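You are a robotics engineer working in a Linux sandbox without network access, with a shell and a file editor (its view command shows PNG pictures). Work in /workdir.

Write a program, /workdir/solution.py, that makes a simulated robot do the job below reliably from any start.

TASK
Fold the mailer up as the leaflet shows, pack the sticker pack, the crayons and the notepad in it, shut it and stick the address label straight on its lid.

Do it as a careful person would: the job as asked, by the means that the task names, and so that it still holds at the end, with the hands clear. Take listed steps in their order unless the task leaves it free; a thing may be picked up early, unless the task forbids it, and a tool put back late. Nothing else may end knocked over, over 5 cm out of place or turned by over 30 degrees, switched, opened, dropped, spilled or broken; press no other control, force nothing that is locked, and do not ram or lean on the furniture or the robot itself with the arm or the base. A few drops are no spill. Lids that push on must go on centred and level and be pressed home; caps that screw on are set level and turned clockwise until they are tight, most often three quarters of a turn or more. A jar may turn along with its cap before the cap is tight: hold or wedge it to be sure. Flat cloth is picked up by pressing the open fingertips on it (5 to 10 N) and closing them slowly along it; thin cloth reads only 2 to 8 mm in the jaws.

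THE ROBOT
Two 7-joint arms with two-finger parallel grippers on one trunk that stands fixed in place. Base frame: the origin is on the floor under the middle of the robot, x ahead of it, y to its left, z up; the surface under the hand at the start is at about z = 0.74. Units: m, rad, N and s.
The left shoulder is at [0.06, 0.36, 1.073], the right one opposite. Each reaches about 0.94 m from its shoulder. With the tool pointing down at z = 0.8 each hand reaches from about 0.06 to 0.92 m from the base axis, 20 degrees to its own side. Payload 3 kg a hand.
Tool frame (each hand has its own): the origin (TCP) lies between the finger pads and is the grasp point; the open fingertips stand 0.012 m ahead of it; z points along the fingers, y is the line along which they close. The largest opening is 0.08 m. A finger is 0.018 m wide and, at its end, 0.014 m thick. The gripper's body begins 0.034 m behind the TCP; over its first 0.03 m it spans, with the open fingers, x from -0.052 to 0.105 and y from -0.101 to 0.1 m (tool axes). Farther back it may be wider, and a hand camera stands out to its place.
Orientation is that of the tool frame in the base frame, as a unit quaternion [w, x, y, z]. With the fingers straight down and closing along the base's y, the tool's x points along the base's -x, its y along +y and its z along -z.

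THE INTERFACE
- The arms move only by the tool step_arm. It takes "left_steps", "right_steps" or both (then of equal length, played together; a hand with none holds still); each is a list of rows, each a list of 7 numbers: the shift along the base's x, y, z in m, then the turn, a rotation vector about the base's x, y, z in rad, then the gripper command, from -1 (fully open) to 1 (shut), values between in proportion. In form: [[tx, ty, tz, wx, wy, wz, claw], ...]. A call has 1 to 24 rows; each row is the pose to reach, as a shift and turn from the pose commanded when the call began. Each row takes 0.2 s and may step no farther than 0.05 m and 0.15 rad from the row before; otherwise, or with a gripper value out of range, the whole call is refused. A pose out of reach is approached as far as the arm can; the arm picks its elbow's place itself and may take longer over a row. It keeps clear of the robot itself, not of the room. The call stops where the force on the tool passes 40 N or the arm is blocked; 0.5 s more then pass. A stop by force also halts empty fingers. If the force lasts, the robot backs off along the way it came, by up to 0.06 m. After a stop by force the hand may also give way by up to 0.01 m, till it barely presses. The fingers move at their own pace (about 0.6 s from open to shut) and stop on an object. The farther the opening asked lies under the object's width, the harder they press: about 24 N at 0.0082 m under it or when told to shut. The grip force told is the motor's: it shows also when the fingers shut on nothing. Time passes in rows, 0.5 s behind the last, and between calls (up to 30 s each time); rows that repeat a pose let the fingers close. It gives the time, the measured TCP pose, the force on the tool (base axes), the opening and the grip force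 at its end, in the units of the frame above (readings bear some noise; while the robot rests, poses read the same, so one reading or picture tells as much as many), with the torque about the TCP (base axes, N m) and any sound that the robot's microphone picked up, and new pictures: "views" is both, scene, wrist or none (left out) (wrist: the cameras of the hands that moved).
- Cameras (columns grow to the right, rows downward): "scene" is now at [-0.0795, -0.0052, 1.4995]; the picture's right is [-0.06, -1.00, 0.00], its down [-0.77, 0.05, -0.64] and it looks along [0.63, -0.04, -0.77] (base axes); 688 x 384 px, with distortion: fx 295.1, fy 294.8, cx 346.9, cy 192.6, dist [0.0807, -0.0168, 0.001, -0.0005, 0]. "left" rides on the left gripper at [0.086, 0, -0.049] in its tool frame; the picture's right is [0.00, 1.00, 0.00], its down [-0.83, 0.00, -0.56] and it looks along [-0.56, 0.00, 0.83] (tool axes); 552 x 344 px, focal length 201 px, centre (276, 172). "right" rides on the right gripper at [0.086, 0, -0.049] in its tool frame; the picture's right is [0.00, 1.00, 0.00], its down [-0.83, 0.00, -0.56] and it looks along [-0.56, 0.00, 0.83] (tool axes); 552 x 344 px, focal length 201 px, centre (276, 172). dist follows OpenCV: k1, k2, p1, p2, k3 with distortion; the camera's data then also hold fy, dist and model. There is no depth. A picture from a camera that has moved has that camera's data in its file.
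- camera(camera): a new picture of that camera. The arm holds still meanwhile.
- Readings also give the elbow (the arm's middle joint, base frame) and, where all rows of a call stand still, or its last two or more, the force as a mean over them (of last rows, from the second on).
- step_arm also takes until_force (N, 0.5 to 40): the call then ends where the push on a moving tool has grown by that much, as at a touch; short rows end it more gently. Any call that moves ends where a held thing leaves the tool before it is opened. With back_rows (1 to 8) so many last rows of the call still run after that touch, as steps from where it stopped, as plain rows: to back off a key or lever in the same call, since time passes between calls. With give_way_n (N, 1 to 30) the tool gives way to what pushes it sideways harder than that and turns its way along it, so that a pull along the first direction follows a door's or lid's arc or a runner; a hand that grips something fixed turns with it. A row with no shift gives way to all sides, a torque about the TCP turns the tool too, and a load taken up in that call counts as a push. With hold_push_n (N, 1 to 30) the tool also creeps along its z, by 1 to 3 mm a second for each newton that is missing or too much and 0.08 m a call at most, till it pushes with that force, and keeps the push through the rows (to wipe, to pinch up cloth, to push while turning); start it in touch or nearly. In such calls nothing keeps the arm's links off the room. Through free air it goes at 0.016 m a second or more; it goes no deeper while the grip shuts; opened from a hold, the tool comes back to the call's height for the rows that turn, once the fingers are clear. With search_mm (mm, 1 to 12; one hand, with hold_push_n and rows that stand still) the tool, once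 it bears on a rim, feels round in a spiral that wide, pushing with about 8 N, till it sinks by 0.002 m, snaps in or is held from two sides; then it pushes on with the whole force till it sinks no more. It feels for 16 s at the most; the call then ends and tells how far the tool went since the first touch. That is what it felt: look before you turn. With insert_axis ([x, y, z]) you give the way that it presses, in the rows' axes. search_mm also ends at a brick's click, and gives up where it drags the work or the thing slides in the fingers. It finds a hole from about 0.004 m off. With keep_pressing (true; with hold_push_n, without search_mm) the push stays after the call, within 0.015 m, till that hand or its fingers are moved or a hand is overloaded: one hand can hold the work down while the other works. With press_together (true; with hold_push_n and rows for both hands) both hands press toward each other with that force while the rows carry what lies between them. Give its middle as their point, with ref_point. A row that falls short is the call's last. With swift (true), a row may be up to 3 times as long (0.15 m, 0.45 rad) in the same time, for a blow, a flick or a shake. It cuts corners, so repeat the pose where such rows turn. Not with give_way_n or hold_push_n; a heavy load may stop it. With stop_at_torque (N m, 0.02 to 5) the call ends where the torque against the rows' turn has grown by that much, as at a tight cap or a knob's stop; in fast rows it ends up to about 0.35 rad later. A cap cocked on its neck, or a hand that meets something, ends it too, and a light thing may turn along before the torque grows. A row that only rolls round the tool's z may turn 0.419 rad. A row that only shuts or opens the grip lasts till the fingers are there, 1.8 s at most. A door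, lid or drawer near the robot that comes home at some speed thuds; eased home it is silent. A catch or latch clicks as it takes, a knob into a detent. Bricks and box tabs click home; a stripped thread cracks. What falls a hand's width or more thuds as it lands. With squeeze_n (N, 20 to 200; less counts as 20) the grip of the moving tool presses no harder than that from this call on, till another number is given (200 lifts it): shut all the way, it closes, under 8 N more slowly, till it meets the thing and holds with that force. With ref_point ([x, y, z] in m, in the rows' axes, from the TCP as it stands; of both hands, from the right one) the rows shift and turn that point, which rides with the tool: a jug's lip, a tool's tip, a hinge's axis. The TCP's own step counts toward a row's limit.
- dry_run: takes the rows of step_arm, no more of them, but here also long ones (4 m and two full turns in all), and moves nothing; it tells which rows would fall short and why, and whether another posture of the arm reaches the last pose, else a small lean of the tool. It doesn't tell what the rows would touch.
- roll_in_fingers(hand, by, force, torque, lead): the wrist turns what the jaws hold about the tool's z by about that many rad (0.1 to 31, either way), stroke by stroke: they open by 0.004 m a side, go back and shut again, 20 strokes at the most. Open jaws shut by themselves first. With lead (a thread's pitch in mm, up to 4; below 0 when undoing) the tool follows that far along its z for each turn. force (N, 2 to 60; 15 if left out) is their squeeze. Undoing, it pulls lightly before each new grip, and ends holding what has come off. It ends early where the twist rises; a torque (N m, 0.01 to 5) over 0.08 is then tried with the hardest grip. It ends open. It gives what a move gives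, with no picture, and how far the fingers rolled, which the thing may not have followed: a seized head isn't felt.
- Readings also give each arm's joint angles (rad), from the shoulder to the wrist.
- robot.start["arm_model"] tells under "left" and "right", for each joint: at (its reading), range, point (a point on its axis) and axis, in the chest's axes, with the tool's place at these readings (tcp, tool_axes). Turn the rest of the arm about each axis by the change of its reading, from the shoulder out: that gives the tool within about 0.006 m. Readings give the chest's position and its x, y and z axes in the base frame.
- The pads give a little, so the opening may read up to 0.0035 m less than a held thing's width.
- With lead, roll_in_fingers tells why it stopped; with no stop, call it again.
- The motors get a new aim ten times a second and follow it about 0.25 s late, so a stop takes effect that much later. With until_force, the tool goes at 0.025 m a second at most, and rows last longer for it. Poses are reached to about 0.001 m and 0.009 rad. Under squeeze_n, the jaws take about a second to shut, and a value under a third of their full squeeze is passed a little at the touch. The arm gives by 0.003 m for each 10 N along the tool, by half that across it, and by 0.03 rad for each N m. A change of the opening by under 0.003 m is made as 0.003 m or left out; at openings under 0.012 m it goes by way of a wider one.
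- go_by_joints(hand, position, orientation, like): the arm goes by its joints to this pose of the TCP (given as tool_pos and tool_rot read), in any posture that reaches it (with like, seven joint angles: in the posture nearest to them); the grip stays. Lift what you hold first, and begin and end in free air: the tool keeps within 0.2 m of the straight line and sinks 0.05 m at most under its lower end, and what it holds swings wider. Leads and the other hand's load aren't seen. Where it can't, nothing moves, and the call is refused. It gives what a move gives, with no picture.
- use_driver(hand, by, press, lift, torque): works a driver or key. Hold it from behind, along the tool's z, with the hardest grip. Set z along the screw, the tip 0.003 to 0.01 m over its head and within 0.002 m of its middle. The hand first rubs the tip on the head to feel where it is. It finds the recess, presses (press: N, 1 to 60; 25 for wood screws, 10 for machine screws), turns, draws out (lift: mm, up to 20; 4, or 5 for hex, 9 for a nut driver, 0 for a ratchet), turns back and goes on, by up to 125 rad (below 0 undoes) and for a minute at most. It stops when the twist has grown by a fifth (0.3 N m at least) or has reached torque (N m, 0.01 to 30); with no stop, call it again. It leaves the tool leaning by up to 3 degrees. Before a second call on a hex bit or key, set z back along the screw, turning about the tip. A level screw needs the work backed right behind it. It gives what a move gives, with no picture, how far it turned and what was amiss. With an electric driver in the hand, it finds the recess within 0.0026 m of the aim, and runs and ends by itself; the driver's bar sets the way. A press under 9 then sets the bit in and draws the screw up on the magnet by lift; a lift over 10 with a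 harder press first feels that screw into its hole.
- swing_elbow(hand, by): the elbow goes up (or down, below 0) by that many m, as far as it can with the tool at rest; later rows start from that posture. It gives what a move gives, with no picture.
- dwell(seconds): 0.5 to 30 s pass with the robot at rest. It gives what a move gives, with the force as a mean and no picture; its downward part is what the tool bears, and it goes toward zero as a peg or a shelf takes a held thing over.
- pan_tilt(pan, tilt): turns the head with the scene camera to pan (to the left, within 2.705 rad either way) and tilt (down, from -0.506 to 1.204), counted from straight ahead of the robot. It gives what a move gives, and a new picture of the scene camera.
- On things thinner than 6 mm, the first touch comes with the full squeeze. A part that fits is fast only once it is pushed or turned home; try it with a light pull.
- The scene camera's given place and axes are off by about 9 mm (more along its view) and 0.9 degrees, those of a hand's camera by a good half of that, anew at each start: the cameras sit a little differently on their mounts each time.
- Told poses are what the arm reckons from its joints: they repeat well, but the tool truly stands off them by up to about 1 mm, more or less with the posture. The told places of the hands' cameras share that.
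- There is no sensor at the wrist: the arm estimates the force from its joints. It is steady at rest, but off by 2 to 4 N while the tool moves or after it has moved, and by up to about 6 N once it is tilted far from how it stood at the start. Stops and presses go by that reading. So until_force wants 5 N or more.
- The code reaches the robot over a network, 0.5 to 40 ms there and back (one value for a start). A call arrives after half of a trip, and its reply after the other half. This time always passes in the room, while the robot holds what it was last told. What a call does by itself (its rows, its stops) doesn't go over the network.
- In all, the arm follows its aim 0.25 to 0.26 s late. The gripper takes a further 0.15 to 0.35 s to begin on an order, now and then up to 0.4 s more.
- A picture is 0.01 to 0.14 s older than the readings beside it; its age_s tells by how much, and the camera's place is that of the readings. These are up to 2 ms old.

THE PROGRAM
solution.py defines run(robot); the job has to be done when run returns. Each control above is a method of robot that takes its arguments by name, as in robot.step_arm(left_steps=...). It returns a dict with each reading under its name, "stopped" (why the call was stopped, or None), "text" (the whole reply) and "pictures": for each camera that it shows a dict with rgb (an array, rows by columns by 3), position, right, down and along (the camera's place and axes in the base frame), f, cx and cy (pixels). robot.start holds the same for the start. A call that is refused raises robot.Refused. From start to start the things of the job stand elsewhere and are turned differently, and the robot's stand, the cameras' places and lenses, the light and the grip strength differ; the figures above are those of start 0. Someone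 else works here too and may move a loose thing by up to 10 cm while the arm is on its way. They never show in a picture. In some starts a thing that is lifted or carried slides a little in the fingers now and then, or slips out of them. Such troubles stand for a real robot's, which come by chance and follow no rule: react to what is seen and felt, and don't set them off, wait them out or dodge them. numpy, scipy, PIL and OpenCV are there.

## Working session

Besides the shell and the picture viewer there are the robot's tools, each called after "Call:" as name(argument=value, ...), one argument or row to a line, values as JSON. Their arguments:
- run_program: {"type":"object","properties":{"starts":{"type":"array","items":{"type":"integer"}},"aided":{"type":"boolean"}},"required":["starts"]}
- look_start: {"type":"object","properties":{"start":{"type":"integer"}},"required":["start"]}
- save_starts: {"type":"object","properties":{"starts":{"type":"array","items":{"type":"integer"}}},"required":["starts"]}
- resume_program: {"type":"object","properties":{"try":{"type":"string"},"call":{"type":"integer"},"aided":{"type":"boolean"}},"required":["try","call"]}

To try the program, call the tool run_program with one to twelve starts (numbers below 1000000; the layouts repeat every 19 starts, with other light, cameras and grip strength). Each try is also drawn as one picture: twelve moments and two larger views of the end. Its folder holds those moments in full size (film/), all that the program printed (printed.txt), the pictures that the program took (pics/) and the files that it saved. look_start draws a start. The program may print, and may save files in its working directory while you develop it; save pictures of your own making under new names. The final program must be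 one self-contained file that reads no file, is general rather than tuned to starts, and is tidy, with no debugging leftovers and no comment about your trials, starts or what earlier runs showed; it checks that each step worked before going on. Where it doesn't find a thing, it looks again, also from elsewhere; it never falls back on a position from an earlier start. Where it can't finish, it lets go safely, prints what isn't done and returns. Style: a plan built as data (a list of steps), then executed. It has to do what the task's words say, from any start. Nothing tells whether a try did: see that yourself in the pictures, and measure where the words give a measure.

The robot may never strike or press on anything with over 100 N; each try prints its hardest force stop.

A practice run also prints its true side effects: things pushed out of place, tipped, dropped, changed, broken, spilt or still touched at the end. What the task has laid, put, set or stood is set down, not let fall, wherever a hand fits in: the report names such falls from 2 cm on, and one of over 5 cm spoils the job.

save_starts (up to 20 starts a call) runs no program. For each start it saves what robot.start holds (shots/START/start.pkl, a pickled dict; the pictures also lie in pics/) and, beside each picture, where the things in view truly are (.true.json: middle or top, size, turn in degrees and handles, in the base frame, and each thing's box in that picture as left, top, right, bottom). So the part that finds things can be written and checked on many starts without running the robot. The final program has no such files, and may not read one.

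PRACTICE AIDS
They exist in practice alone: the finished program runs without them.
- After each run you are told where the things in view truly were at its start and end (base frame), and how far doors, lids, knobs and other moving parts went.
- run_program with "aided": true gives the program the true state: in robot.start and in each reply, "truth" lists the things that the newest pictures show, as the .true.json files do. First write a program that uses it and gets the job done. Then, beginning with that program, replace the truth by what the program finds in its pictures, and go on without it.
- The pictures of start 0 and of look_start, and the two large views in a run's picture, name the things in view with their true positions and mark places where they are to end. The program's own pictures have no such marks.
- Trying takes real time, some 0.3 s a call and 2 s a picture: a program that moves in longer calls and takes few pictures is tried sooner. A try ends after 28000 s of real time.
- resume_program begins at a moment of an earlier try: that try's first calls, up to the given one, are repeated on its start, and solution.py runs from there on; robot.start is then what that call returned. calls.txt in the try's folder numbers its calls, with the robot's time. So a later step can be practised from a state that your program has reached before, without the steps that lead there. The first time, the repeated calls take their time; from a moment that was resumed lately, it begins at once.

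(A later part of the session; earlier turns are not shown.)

```bash
cd /workdir && wc -l src/*.py && cat src/a_core.py
```

```text
  254 src/a_core.py
   92 src/b_model.py
  299 src/c_eyes.py
  290 src/d_bench.py
  439 src/e_job.py
   85 src/f_plan.py
 1459 total
"""Fold a mailer from its flat blank, pack it, shut it and label it."""
from collections import namedtuple
from functools import partial

import cv2
import numpy as np
from scipy.ndimage import distance_transform_edt, map_coordinates
from scipy.optimize import least_squares
from scipy.spatial.transform import Rotation

HANDS = ("left", "right")
OTHER = {"left": "right", "right": "left"}
SIDE = {"left": -1, "right": 1}
UP = np.array([0.0, 0.0, 1.0])
TABLE = 0.74                # m above the floor
FINGERTIP = 12.0            # mm ahead of the TCP
PALM = -34.0                # mm ahead of the TCP
WIDEST = 80.0               # mm between the open pads
GIVE = 0.3                  # mm that an arm yields for each newton
TOUCH = 1.7                 # mm a row at which fingers come down on something hard
TWIST_FROM = {"left": -250.0, "right": -110.0}   # where each wrist's full turn begins, degrees
ELBOW_ROOM = {"left": 0.44, "right": 0.5}        # m that an elbow may stand out to its side
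ELBOW_SWING = 15.0          # degrees that an elbow may swing in toward the other arm

Pose = namedtuple("Pose", "place axes gap")


class Trouble(Exception):
    """A step did not come out as it should."""


# ---------------------------------------------------------------- geometry

def turn(axis, degrees):
    return cv2.Rodrigues(np.asarray(axis, float) / np.linalg.norm(axis) * np.radians(degrees))[0]


def heading(degrees):
    return np.array([np.cos(np.radians(degrees)), np.sin(np.radians(degrees)), 0.0])


def span(start, end, step):
    return np.linspace(start, end, int(np.ceil(abs(end - start) / step)) + 1)


def wrap(degrees, period=360.0):
    return (degrees + period / 2) % period - period / 2


def angle_between(axes_a, axes_b):
    return np.linalg.norm(Rotation.from_matrix(axes_b @ axes_a.T).as_rotvec())


def attitude(camera, lean=0.0, toward=0.0):
    """Tool axes: fingers down, camera to the given side, then the hand leant over by `lean`."""
    return turn(heading(toward + 90), lean) @ turn(UP, camera) @ np.diag([1.0, -1.0, -1.0])


def tilt_and_twist(hand, axes):
    """Splits tool axes into a lean and a twist that lies in this wrist's range."""
    normal = np.cross(-UP, axes[:, 2])
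    size = np.linalg.norm(normal)
    tilt = normal / size * np.arctan2(size, -axes[2, 2]) if size > 1e-9 else np.zeros(3)
    camera = Rotation.from_rotvec(-tilt).apply(axes[:, 0])
    twist = np.degrees(np.arctan2(camera[1], camera[0])) - 180
    return tilt, (twist - TWIST_FROM[hand]) % 360 + TWIST_FROM[hand]


def between(hand, start, end, share):
    """The pose that share of the way from start to end, never through the wrist's dead angle."""
    (tilt_a, twist_a), (tilt_b, twist_b) = (tilt_and_twist(hand, p.axes) for p in (start, end))
    tilt = Rotation.from_rotvec(tilt_a + (tilt_b - tilt_a) * share).as_matrix()
    return Pose(start.place + (end.place - start.place) * share,
                tilt @ attitude(180 + twist_a + (twist_b - twist_a) * share),
                start.gap + (end.gap - start.gap) * share)


class Frame:
    """Millimetre coordinates on the table. With side -1, X is mirrored: one recipe serves both hands."""

    def __init__(self, origin, yaw, side=1):
        self.origin, self.yaw, self.side = np.array(origin, float), float(yaw), side
        self.axes = turn(UP, yaw) @ np.diag([side, 1.0, 1.0])

    def of(self, hand):
        """The same frame with X running out to that hand's side."""
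        return Frame(self.origin, self.yaw, SIDE[hand])

    def moved(self, dx, dy, degrees=0.0):
        """The frame shifted by so many mm along the base's x and y, and turned."""
        return Frame(self.origin + (dx / 1000, dy / 1000, 0), self.yaw + degrees, self.side)

    def world(self, point):
        return self.origin + np.asarray(point, float) @ self.axes.T / 1000

    def local(self, point):
        return (np.asarray(point, float) - self.origin) @ self.axes * 1000

    def pose(self, at, axes, gap=0.0, point=(0.0, 0.0, FINGERTIP)):
        """The pose that brings `point` of the tool (mm, tool axes) to `at`."""
        place = self.world(np.asarray(at, float) - axes @ np.asarray(point, float))
        return Pose(place, self.axes @ axes @ np.diag([1.0, self.side, 1.0]), float(gap))


def shifted(pose, millimetres):
    return pose._replace(place=pose.place + np.asarray(millimetres) / 1000)


def raised(pose, millimetres):
    return shifted(pose, UP * millimetres)


def drawn_back(pose, millimetres):
    return shifted(pose, -pose.axes[:, 2] * millimetres)


def opened(pose, gap):
    return pose._replace(gap=float(gap))


def leading_corner(axes, direction, gap=0.0):
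    """The point of the fingertips (tool axes) that lies farthest in a direction."""
    along = np.asarray(direction, float) @ axes
    soft = np.clip(along[:2] / 0.25, -1, 1)
    return np.array([9.0 * soft[0], (14.0 + gap / 2) * soft[1], FINGERTIP])


# ---------------------------------------------------------------- arms

class Chain:
    """An arm's joints, for watching its posture."""

    def __init__(self, hand, model, chest):
        self.side = SIDE[hand]
        self.at, self.range, self.axes = (np.array(model[key]) for key in ("at", "range", "axis"))
        self.points = np.array([*model["point"], model["tcp"]]) + chest
        self.tool = Rotation.from_matrix(np.transpose(model["tool_axes"])).as_matrix()

    def links(self, joints):
        """A point on each joint's axis and the TCP, the joints' axes, and the tool's axes."""
        points, axes, tool = self.points.copy(), self.axes.copy(), self.tool
        for k, change in enumerate(joints - self.at):
            rotation = turn(axes[k], np.degrees(change))
            points[k:], axes[k:] = (points[k:] - points[k]) @ rotation.T + points[k], axes[k:] @ rotation.T
            tool = rotation @ tool
        return points, axes, tool

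    def swing(self, joints):
        """How many degrees the elbow stands outward of its highest place."""
        shoulder, elbow, wrist = self.links(joints)[0][[1, 3, 5]]
        outward = np.cross(wrist - shoulder, UP)
        upward = np.cross(outward, wrist - shoulder) / np.linalg.norm(wrist - shoulder)
        return np.degrees(np.arctan2(self.side * (elbow - shoulder) @ outward, (elbow - shoulder) @ upward))


class Arms:
    """Moves the hands through lists of poses and keeps the latest readings."""

    def __init__(self, robot):
        self.robot, self.reply = robot, robot.start
        self.aim = {hand: self.measured(hand) for hand in HANDS}
        self.clicks = 0
        self.chains = {hand: Chain(hand, robot.start["arm_model"][hand], robot.start["chest position"])
                       for hand in HANDS}

    def measured(self, hand):
        axes = Rotation.from_quat(np.roll(self.reply[hand + "_tool_rot"], -1)).as_matrix()
        return Pose(np.array(self.reply[hand + "_tool_pos"]), axes, min(self.opening(hand), WIDEST))

    def opening(self, hand):
        return max(0.0, 1000 * self.reply[hand + "_opening"])

    def force(self, hand):
        return np.array(self.reply[hand + "_wrist_force"])

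    def tip(self, hand):
        pose = self.measured(hand)
        return pose.place + pose.axes[:, 2] * FINGERTIP / 1000

    def wound_up(self, hand):
        """Whether the upper arm or the forearm is rolled far from its rest."""
        return np.abs(np.array(self.reply[hand + "_joint angles"])[[2, 4]]).max() > 0.35

    def take_measured(self, hand):
        self.aim[hand] = opened(self.measured(hand), self.aim[hand].gap)

    def _rows(self, routes, pace, swing):
        rows = {hand: [self.aim[hand]] for hand in routes}
        for leg in range(max(map(len, routes.values()))):
            ends = {hand: (rows[hand][-1], route[min(leg, len(route) - 1)]) for hand, route in routes.items()}
            count = 1
            for hand, (start, end) in ends.items():
                samples = [between(hand, start, end, share).axes for share in np.linspace(0, 1, 9)]
                angle = 8 * max(angle_between(a, b) for a, b in zip(samples, samples[1:]))
                length = 1000 * np.linalg.norm(end.place - start.place)
                count = max(count, int(np.ceil(max(length / pace, angle / swing) - 1e-6)))
            for hand, (start, end) in ends.items():
                rows[hand] += [between(hand, start, end, (k + 1) / count) for k in range(count)]
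        return {hand: poses[1:] for hand, poses in rows.items()}

    def move(self, routes, pace=40.0, swing=0.13, rest=0, may_stop=False, **options):
        """Plays each hand's list of poses, at most `pace` mm a row. Tells whether it ran to the end."""
        rows = self._rows(routes, pace, swing)
        rows = {hand: poses + poses[-1:] * rest for hand, poses in rows.items()}
        while any(rows.values()):
            count = min(self._rows_in_call(hand, poses) for hand, poses in rows.items())
            part = {hand: poses[:count] for hand, poses in rows.items()}
            rows = {hand: poses[count:] for hand, poses in rows.items()}
            steps = {hand + "_steps": [self._step(hand, pose) for pose in poses] for hand, poses in part.items()}
            self.reply = self.robot.step_arm(**steps, **options)
            self.clicks += self.reply["text"].partition("heard:")[2].partition("\n")[0].count("click")
            self.aim.update({hand: poses[-1] for hand, poses in part.items()})
            short = any(np.linalg.norm(self.measured(hand).place - self.aim[hand].place) > 0.02 for hand in part)
            if self.reply["stopped"] or short:
                for hand in HANDS:
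                    self.take_measured(hand)
                if may_stop:
                    return False
                raise Trouble("a move was stopped: " + (self.reply["stopped"] or "it fell short"))
            for hand in part:
                strayed = self.chains[hand].swing(np.array(self.reply[hand + "_joint angles"])) < -ELBOW_SWING
                if strayed or abs(self.reply[hand + "_elbow"][1]) > ELBOW_ROOM[hand]:
                    self.reply = self.robot.swing_elbow(hand=hand, by=0.1)
        return True

    def _rows_in_call(self, hand, poses):
        """An elbow wanders as the hand turns, so a call ends once the hand has turned some way."""
        turned = [angle_between(self.aim[hand].axes, pose.axes) for pose in poses[:24]]
        return next((k for k, angle in enumerate(turned) if angle > max(0.45, turned[0])), len(turned))

    def _step(self, hand, pose):
        aim = self.aim[hand]
        rotation = Rotation.from_matrix(pose.axes @ aim.axes.T).as_rotvec()
        return [float(v) for v in (*(pose.place - aim.place), *rotation, np.clip(1 - 2 * pose.gap / WIDEST, -1, 1))]

    def go(self, hand, *poses, **options):
        return self.move({hand: list(poses)}, **options)

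    def grip(self, hand, gap, **options):
        """Opens or shuts the fingers where they stand and gives the opening that they reach."""
        self.go(hand, opened(self.aim[hand], gap), rest=2, **options)
        return self.opening(hand)

    def take_posture(self, hand, joints, pose=None):
        """Goes by the joints to a pose, by default the present one, in the posture nearest to `joints`."""
        aim = self.aim[hand] = opened(pose or self.aim[hand], self.aim[hand].gap)
        orientation = np.roll(Rotation.from_matrix(aim.axes).as_quat(), 1)
        self.reply = self.robot.go_by_joints(hand=hand, position=aim.place.tolist(),
                                             orientation=orientation.tolist(), like=list(joints))

    def wait(self, seconds):
        while seconds > 0:
            self.reply = self.robot.dwell(seconds=float(np.clip(seconds, 0.5, 30)))
            seconds -= 30
```

```bash
cd /workdir && cat src/b_model.py
```

```text
# ---------------------------------------------------------------- the blank

CARD = 3.0
SPRUNG, LATCHED = (56, 48, 62), (90, 84, 96)     # a rolled side's three bends without and with its tabs in
Rim = namedtuple("Rim", "numbers points outward")


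class Panel:
    """A convex piece of the blank. It hangs on its parent by a crease through `pivot` and points `outward`."""

    def __init__(self, parent, pivot, outward, outline):
        self.parent, self.pivot, self.outward = parent, np.array(pivot, float), outward
        self.outline = cv2.convexHull(np.float32(outline))[:, 0].astype(float)
        self.sides = np.roll(self.outline, -1, axis=0) - self.outline
        normals = self.sides[:, ::-1] * (1, -1) / np.linalg.norm(self.sides, axis=1, keepdims=True)
        self.bounds = normals, (normals * self.outline).sum(1)


def _flap(parent, pivot, outward, half_outline):
    """A flap that is symmetric about its middle; the outline is given as (along the crease, outward)."""
    across, out = heading(outward - 90)[:2], heading(outward)[:2]
    return Panel(parent, pivot, outward, [pivot + s * a * across + b * out for a, b in half_outline for s in (1, -1)])


def _blank():
    """The panels in the blank's frame: X to the right, Y toward the lid, origin in the middle of the base."""
    panels = {
        "base": _flap(None, (0, 59.0), -90, [(98.3, 0), (98.3, 118)]),
        "front wall": _flap("base", (0, -59.0), -90, [(94.8, 0), (94.8, 58)]),
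        "back wall": _flap("base", (0, 59.0), 90, [(94.8, 0), (94.8, 58.1)]),
        "lid": _flap("back wall", (0, 117.1), 90, [(88, 0), (88, 114.6)]),
        "tuck flap": _flap("lid", (0, 231.7), 90, [(83, 0), (83, 33), (77.5, 43.5), (70, 49), (61, 51.3)]),
    }
    ear = np.array([(94.8, 61.7), (146, 61.7), (150, 66), (150, 99), (125.5, 112.7), (94.8, 115)])
    wing = np.array([(87, 117.5), (94, 119), (105.5, 126), (117.5, 137.5), (128.5, 153), (136, 167.5), (136, 207.5), (87, 225)])
    for hand, s in SIDE.items():
        out = 90 - 90 * s
        panels.update({
            hand + " front ear": Panel("front wall", (94.8 * s, -88), out, ear * (s, -1)),
            hand + " back ear": Panel("back wall", (94.8 * s, 88), out, ear * (s, 1)),
            hand + " lid wing": Panel("lid", (87.0 * s, 170), out, wing * (s, 1)),
            hand + " outer wall": _flap("base", (98.3 * s, 0), out, [(60, 0), (60, 58.1)]),
            hand + " wall top": _flap(hand + " outer wall", (156.4 * s, 0), out, [(56, 0), (56, 6.7)]),
            hand + " inner wall": _flap(hand + " wall top", (163.1 * s, 0), out, [(56, 0), (53.2, 55.6)]),
        })
    return panels


def _rim():
    """Points every few mm along the sides of all panels."""
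    rows = [(number, corner + side * (k + 0.5) / count, normal)
            for number, panel in enumerate(PANELS.values())
            for corner, side, normal in zip(panel.outline, panel.sides, panel.bounds[0])
            for count in [int(np.linalg.norm(side) / 7)] for k in range(count)]
    return Rim(*map(np.array, zip(*rows)))


PANELS = _blank()
RIM = _rim()
SPOTS = RIM.numbers[::4], np.column_stack([RIM.points - 5 * RIM.outward, np.full(len(RIM.points), CARD / 2)])[::4]


def lineage(name):
    """A panel and all those that it hangs on."""
    return [name] + lineage(PANELS[name].parent) if name else []


def side_bends(hand, state):
    return {f"{hand} {name}": angle for name, angle in zip(("outer wall", "wall top", "inner wall"), state)}


def possible_bends(name):
    """The ways in which a crease may stand; the three creases of a side go together."""
    if "outer wall" in name:
        return [side_bends(name.split()[0], state) for state in ((0, 0, 0), (20, 0, 0), (40, 0, 0), SPRUNG, LATCHED)]
    return [{name: float(angle)} for angle in span(0, 36 if name == "base" else 102, 6)]


def fold(angles):
    """For each panel the rotation and shift that take its flat coordinates to the folded ones.

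    The base's own angle is how far the mailer has rocked back over its rear crease.
    """
    placed = {}
    for name, panel in PANELS.items():
        pivot = np.array([*panel.pivot, CARD / 2])
        own = turn(heading(panel.outward - 90), angles.get(name, 0.0))
        axes, shift = placed.get(panel.parent, (np.eye(3), np.zeros(3)))
        placed[name] = (axes @ own, shift + axes @ (pivot - own @ pivot))
    return placed
```

```bash
cd /workdir && cat src/c_eyes.py
```

```text
# ---------------------------------------------------------------- seeing

WOOD = np.array([200.0, 177.0, 128.0])      # the table top in white light
LABEL = np.array([60.0, 85.0])
Item = namedtuple("Item", "size colour")
ITEMS = {
    "sticker pack": Item((50, 100, 17), lambda r, g, b: (b < 0.56 * g) & (r > 0.95 * g) & (r < 1.3 * g)),
    "crayons": Item((46, 98, 18), lambda r, g, b: (r < 0.86 * g - 4) & (b > r) & (b < 1.1 * g)),
    "notepad": Item((50, 76, 16), lambda r, g, b: (b > 1.14 * g + 4) & (b > 1.05 * r) & (r > g + 2)),
}
LOW, OVER_TRAY, OVER_FEEDER = range(3)
MOUNT_SPREAD = np.array([5.0, 5.0, 10.0, 0.5, 0.5, 0.5])     # mm and degrees that a camera may sit off


def white_balance(picture):
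    """The gains that give the table its true colour in a picture that mostly shows the table."""
    colours = cv2.blur(np.float32(picture["rgb"]), (5, 5))[::3, ::3].reshape(-1, 3)
    yellowness = colours[:, 1] - colours[:, 2]
    return WOOD / np.median(colours[yellowness >= np.percentile(yellowness, 88)], axis=0)


class View:
    """A white-balanced picture and its camera. `mount` corrects the camera's told place and axes."""

    def __init__(self, camera, picture, mount, gains):
        self.camera = camera
        self.told_place = np.array(picture["position"], float)
        self.told_axes = Rotation.from_matrix(np.transpose([picture[k] for k in ("right", "down", "along")])).as_matrix()
        self.focal = np.array([picture["f"], picture.get("fy", picture["f"])])
        self.centre = np.array([picture["cx"], picture["cy"]])
        self.lens = np.array(picture.get("dist", np.zeros(5)), float)
        self.remount(mount)
        self.rgb = np.float32(picture["rgb"] * gains)
        self.size = np.array(self.rgb.shape[1::-1])
        self.red, self.green, self.blue = cv2.split(cv2.GaussianBlur(self.rgb, (0, 0), 0.8))
        self.light = (self.red + self.green + self.blue) / 3 + 10
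        self.magenta = 0.68 * self.red + 0.32 * self.blue - self.green      # zero on wood and on all greys
        self.pink = np.float32((self.magenta > 0.075 * self.light) & (self.red > self.blue * 0.92)
                               & (0.35 * self.red + 0.65 * self.blue - self.green > 0.035 * self.light))
        self.wood = np.float32((self.blue < 0.86 * self.green) & (self.blue > 0.45 * self.green)
                               & (self.red > self.green) & (self.light > 55)) * (1 - self.pink)

    def remount(self, mount):
        self.place = self.told_place + self.told_axes @ mount[:3] / 1000
        self.axes = self.told_axes @ cv2.Rodrigues(np.radians(mount[3:]))[0]

    def _distort(self, flat):
        k1, k2, p1, p2, k3 = self.lens
        x, y = flat[..., 0], flat[..., 1]
        r = np.minimum(x * x + y * y, 2.5)
        bulge = 1 + r * (k1 + r * (k2 + r * k3))
        return np.stack([x * bulge + 2 * p1 * x * y + p2 * (r + 2 * x * x), y * bulge + 2 * p2 * x * y + p1 * (r + 2 * y * y)], -1)

    def project(self, points):
        seen = (points - self.place) @ self.axes
        return self.centre + self.focal * self._distort(seen[..., :2] / np.maximum(seen[..., 2:], 1e-4))

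    def rays(self, pixels):
        flat = goal = (pixels - self.centre) / self.focal
        for _ in range(6 if self.lens.any() else 0):
            flat = flat + goal - self._distort(flat)
        return np.concatenate([flat, np.ones_like(flat[..., :1])], -1) @ self.axes.T

    def at_height(self, pixels, z):
        rays = self.rays(np.asarray(pixels, float))
        return self.place + rays * (z - self.place[2]) / np.minimum(rays[..., 2:], -1e-3)

    def shows(self, pixels, margin=0):
        return ((pixels >= margin) & (pixels <= self.size - 1 - margin)).all(-1)

    @staticmethod
    def sample(image, pixels):
        return map_coordinates(image, [pixels[..., 1], pixels[..., 0]], order=1, prefilter=False)


def panels_met(view, frame, placed, pixels):
    """For each pixel, the number of the nearest panel that its ray meets, or -1."""
    eye, rays = frame.local(view.place), view.rays(pixels) @ frame.axes
    nearest, met = np.full(len(rays), np.inf), np.full(len(rays), -1)
    for number, (name, (axes, shift)) in enumerate(placed.items()):
        start, along = (eye - shift) @ axes, rays @ axes
        way = (CARD * (start[2] > CARD / 2) - start[2]) / (along[:, 2] + 1e-12)
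        normals, limits = PANELS[name].bounds
        inside = ((start[:2] + way[:, None] * along[:, :2]) @ normals.T <= limits).all(1) & (way > 0) & (way < nearest)
        nearest[inside], met[inside] = way[inside], number
    return met


def place_points(frame, placed, numbers, points):
    """Where points of the flat blank lie in the room, each on the panel with its number."""
    axes, shifts = (np.array(part) for part in zip(*placed.values()))
    return frame.world(np.einsum("nij,nj->ni", axes[numbers], points) + shifts[numbers])


class Outline:
    """The points of the mailer's rim that stand against the background in a view, and where the view has them."""

    def __init__(self, view, frame, bends, reach):
        self.view, placed = view, fold(bends)
        eye = frame.local(view.place)
        faces = np.array([CARD * ((eye - shift) @ axes[:, 2] > CARD / 2) for axes, shift in placed.values()])
        numbers, points = RIM.numbers, np.column_stack([RIM.points, faces[RIM.numbers]])
        pixels, ahead, beyond = (view.project(place_points(frame, placed, numbers, points + np.pad(step, ((0, 0), (0, 1)))))
                                 for step in (0 * RIM.outward, RIM.outward[:, ::-1] * (1, -1), RIM.outward))
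        normals = (ahead - pixels)[:, ::-1] * (1, -1)
        normals /= np.linalg.norm(normals, axis=1, keepdims=True) + 1e-9
        normals *= np.sign(((beyond - pixels) * normals).sum(1, keepdims=True))
        keep = view.shows(pixels, reach + 3)
        keep &= view.sample(view.pink + view.wood, pixels - 3 * normals) > 0.5        # else something hides it
        for offset, on_card in ((-2.0, True), (1.5, False), (4.0, False)):
            keep &= (panels_met(view, frame, placed, pixels + offset * normals) >= 0) == on_card
        self.numbers, self.points, self.normals = numbers[keep], points[keep], normals[keep]
        self.offsets = self._edge_offsets(pixels[keep], reach)
        self.found = np.isfinite(self.offsets)
        self.goals = pixels[keep] + np.nan_to_num(self.offsets)[:, None] * self.normals

    def _edge_offsets(self, pixels, reach):
        """How far along its normal each point finds the end of the pink; nan where it finds none."""
        view, steps = self.view, np.arange(-reach, reach + 0.1, 0.5)
        def along(image, offset):
            return view.sample(image, pixels[:, None] + (steps + offset)[None, :, None] * self.normals[:, None])
        drop = along(view.magenta, -1) - along(view.magenta, 1)
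        edge = (along(view.pink, -2) > 0.5) & (along(view.pink, 2.5) < 0.5) & (drop > 3)
        best = np.clip(np.argmax(drop * edge / (1 + (steps / reach) ** 2), axis=1), 1, len(steps) - 2)
        before, peak, after = (drop[np.arange(len(pixels)), best + k] for k in (-1, 0, 1))
        offsets = steps[best] + 0.25 * np.clip((after - before) / np.maximum(2 * peak - before - after, 1e-3), -2, 2)
        return np.where(edge.any(1), offsets, np.nan)

    def misses(self, frame, placed):
        pixels = self.view.project(place_points(frame, placed, self.numbers, self.points))
        return ((pixels - self.goals) * self.normals).sum(1)[self.found]


def fit_mailer(views, frame, bends, free=(), mounts=None, reaches=(10, 6, 3, 2)):
    """Fits the mailer's place, the `free` bends and, if given, the cameras' `mounts` to its outline in the views.

    Gives the frame, the bends and the share of the outline that then lies where it should.
    """
    cameras = sorted(mounts or ())
    def state(values):
        for k, camera in enumerate(cameras):
            mounts[camera] = values[3 + len(free):][6 * k:6 * k + 6] * MOUNT_SPREAD
        for view in views if cameras else ():
            view.remount(mounts[view.camera])
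        return frame.moved(*values[:3]), {**bends, **{n: float(bends.get(n, 0) + v) for n, v in zip(free, values[3:])}}
    def misses(values):
        moved, bent = state(values)
        placed = fold(bent)
        return np.concatenate([*(outline.misses(moved, placed) for outline in outlines), values * stiffness])
    stiffness = np.array([0.01] * 3 + [0.1] * len(free) + [1.0] * 6 * len(cameras))
    values = np.zeros(len(stiffness))
    for reach in reaches:
        outlines = [Outline(view, *state(values), reach) for view in views]
        miss = misses(values)
        slopes = np.transpose([(misses(values + 0.01 * unit) - miss) / 0.01 for unit in np.eye(len(values))])
        step = np.zeros(len(values))
        for _ in range(6):
            weights = 1 / (1 + ((miss + slopes @ step) / (0.25 * reach)) ** 2)
            weights[-len(values):] = 1
            step = -np.linalg.solve(slopes.T * weights @ slopes, slopes.T * weights @ miss)
        values = values + step
    hits = np.sum(np.abs(misses(values)[:-len(values)]) < 1.2)
    return (*state(values), hits / max(60, sum(len(outline.found) for outline in outlines)))


def search_mailer(views, near, bends, shift, angle):
    """The frame, up to `shift` mm and `angle` degrees from `near`, at which most of the mailer falls on pink."""
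    points = place_points(Frame((0, 0, 0), 0), fold(bends), *SPOTS)
    for shifts, angles in ((span(-shift, shift, 20), span(-angle, angle, 10)), (span(-18, 18, 6), span(-9, 9, 3))):
        offsets = np.array([(dx, dy, 0) for dx in shifts for dy in shifts])
        scores = np.zeros((len(angles), len(offsets)))
        for k, degrees in enumerate(angles):
            spots = near.moved(0, 0, degrees).world(1000 * points) + offsets[:, None] / 1000
            for view in views:
                pixels = view.project(spots)
                scores[k] += np.where(view.shows(pixels), view.sample(view.pink, pixels), 0.6).sum(1)
        k, j = np.unravel_index(scores.argmax(), scores.shape)
        near = near.moved(*offsets[j, :2], angles[k])
    return near


def gauge_bend(views, frame, bends, name):
    """Of the ways in which a crease may stand, that in which the panels best match the shades of the views."""
    ways = possible_bends(name)
    placings = [fold({**bends, **way}) for way in ways]
    carried = np.flatnonzero([name in lineage(panel) for panel in PANELS])
    rim = np.isin(RIM.numbers, carried)
    costs = np.zeros(len(ways))
    for view in views:
        swept = view.project(np.vstack([place_points(frame, placed, RIM.numbers[rim], np.pad(RIM.points[rim], ((0, 0), (0, 1))))
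                                        for placed in placings]))
        low, high = np.clip([swept.min(0) - 4, swept.max(0) + 4], 0, view.size - 1)
        stride = max(1.0, np.sqrt(np.prod(high - low) / 2500))
        pixels = np.mgrid[low[0]:high[0]:stride, low[1]:high[1]:stride].reshape(2, -1).T
        pink, shade = view.sample(view.pink, pixels) > 0.5, np.log(view.sample(view.light, pixels))
        for k, placed in enumerate(placings):
            met = panels_met(view, frame, placed, pixels)
            on = pink & (met >= 0)
            means = np.bincount(met[on], shade[on], len(PANELS)) / np.maximum(np.bincount(met[on], minlength=len(PANELS)), 1)
            costs[k] += np.sum(pink != (met >= 0)) + np.minimum(((shade[on] - means[met[on]]) / 0.4) ** 2, 1).sum()
    return ways[costs.argmin()]


def stray_share(view, frame, bends):
    """The share of the mailer's visible spots that fall well out on the bare table. Panels seen edge on don't count."""
    spots, lifted = (place_points(frame, fold(bends), SPOTS[0], SPOTS[1] + height * UP) for height in (0, 1000))
    distances = np.linalg.norm(spots - view.place, axis=1)
    facing = np.abs(((lifted - spots) * (spots - view.place)).sum(1)) > 0.25 * distances
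    pixels, pixel_size = view.project(spots[facing]), 1000 * distances[facing] / view.focal[0]
    bare = np.sum(view.sample(cv2.distanceTransform(np.uint8(view.wood), cv2.DIST_L2, 3) - 1, pixels) * pixel_size > 3)
    return bare / max(bare + view.sample(view.pink, pixels).sum(), 30)


def find_table_edge(views, y):
    """The x of the table's front edge near that y, where its bright top ends."""
    xs, ys = np.arange(0.15, 0.55, 0.001), np.linspace(y - 0.3, y + 0.3, 121)
    found = []
    for view in views:
        pixels = view.project(np.stack(np.broadcast_arrays(xs[:, None], ys, TABLE), -1))
        green = view.sample(view.green, pixels)
        usable = view.shows(pixels, 2) & (view.sample(cv2.dilate(view.pink, np.ones((7, 7))), pixels) == 0)
        both = usable[6:] & usable[:-6] & (view.sample(view.wood, pixels)[6:] > 0)
        rise = np.sum((green[6:] - green[:-6]) * both, 1) / np.maximum(both.sum(1), 30)
        if rise.max() > 25:
            near = (np.abs(np.arange(len(rise)) - rise.argmax()) < 5) & (rise > rise.max() / 2)
            found.append(np.average(xs[3:-3][near], weights=rise[near]))
    agreed = [x for x in found if abs(x - np.median(found)) < 0.006]
    return np.mean(agreed) if len(agreed) > len(views) / 2 else None


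def item_pixels(view, item):
    """The largest patch of an item's colour."""
    mask = np.uint8(item.colour(view.red, view.green, view.blue) & (view.light > 22))
    count, patches = cv2.connectedComponents(cv2.dilate(mask, np.ones((3, 3))))
    sizes = np.bincount(patches[mask > 0], minlength=count)
    return np.argwhere((patches == sizes.argmax()) & (mask > 0))[:, ::-1]


def find_item(view, item, floor, tolerance):
    """The frame of the top of a boxed item that lies at the height `floor`, with Y along it; None if it isn't seen."""
    pixels = item_pixels(view, item)
    if len(pixels) < 40:
        return None
    directions = np.array([heading(a)[:2] for a in range(0, 360, 15)]).T
    extents = (pixels @ directions).max(0)
    corners = np.array([(x, y, z) for x in (-0.5, 0.5) for y in (-0.5, 0.5) for z in (-1, 0)]) * item.size
    middle = Frame(view.at_height(pixels.mean(0), floor + item.size[2] / 1000), 0)
    def misses(values):
        miss = (view.project(middle.moved(*values).world(corners)) @ directions).max(0) - extents
        return miss - np.clip(np.median(miss), -1, 2)       # blur thins or thickens a patch all round
    best = min((least_squares(misses, (0, 0, yaw), loss="soft_l1", max_nfev=20) for yaw in (-60, 0, 60)), key=lambda fit: fit.cost)
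    millimetres = np.abs(best.fun).mean() * 1000 * np.linalg.norm(middle.origin - view.place) / view.focal[0]
    return middle.moved(*best.x) if millimetres < tolerance else None


def find_label(view, plane, reach):
    """The frame of the label within `reach` mm of the origin of the level frame `plane`, or None.

    Its Y runs along the label, away from the robot.
    """
    steps = np.arange(-reach, reach + 1.0)
    pixels = view.project(plane.world(np.stack(np.broadcast_arrays(steps, steps[:, None], 0.0), -1)))
    whiteness = view.sample(np.minimum(view.green, 4 * view.blue - 3 * view.green), pixels)
    white = cv2.morphologyEx(np.uint8(whiteness > 135), cv2.MORPH_CLOSE, np.ones((5, 5)))
    cv2.drawContours(white, cv2.findContours(white, cv2.RETR_EXTERNAL, cv2.CHAIN_APPROX_SIMPLE)[0], -1, 1, cv2.FILLED)
    solid = cv2.morphologyEx(white, cv2.MORPH_OPEN, cv2.getStructuringElement(cv2.MORPH_ELLIPSE, (25, 25)))
    for contour in cv2.findContours(solid, cv2.RETR_EXTERNAL, cv2.CHAIN_APPROX_NONE)[0]:
        middle, size, angle = cv2.minAreaRect(contour)
        if np.abs(np.sort(size) - LABEL).max() < 8 and cv2.contourArea(contour) > 0.85 * np.prod(size):
            outline = contour[:, 0] - float(reach)
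            def misses(values):
                return (np.abs((outline - values[:2]) @ turn(UP, values[2])[:2, :2]) - values[3:] / 2).max(1)
            guess = (middle[0] - reach, middle[1] - reach, angle + 90 * (size[0] > size[1]), *LABEL)
            x, y, yaw = least_squares(misses, guess, loss="cauchy", f_scale=0.7).x[:3]
            return Frame(plane.world((x, y, 0)), wrap(plane.yaw + yaw + 90, 180) - 90)
    return None


class Room:
    """How far each place on the table is from the things that stand on it."""
    CELL = 0.004
    CORNER = np.array([0.15, -0.8])

    def __init__(self, views, edge, tray, label):
        cells = self.CORNER + self.CELL * np.stack(np.mgrid[:230, :400], -1)
        points = np.concatenate([cells, np.full_like(cells[..., :1], TABLE)], -1)
        bare = np.any([view.sample(view.wood + view.pink, view.project(points)) > 0.5 for view in views], axis=0)
        bare = cv2.morphologyEx(np.uint8(bare | (cells[..., 0] < edge + 0.015)), cv2.MORPH_CLOSE, np.ones((3, 3)))
        bare = cv2.morphologyEx(bare, cv2.MORPH_OPEN, np.ones((7, 7))) > 0
        from_tray, from_label = (np.linalg.norm(cells - place[:2], axis=-1) for place in (tray, label))
        frees = np.logical_or.accumulate([bare & (from_tray > 0.075) & (from_label > 0.055), from_tray < 0.175, from_label < 0.14])
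        self.gaps = [1000 * self.CELL * (distance_transform_edt(free) - distance_transform_edt(~free)) for free in frees]

    def gap(self, points, level):
        """Millimetres from each point (x, y) to the nearest thing that reaches up to that level."""
        cells = np.moveaxis((points - self.CORNER) / self.CELL, -1, 0)
        return map_coordinates(self.gaps[level], cells, order=0, mode="nearest")
```

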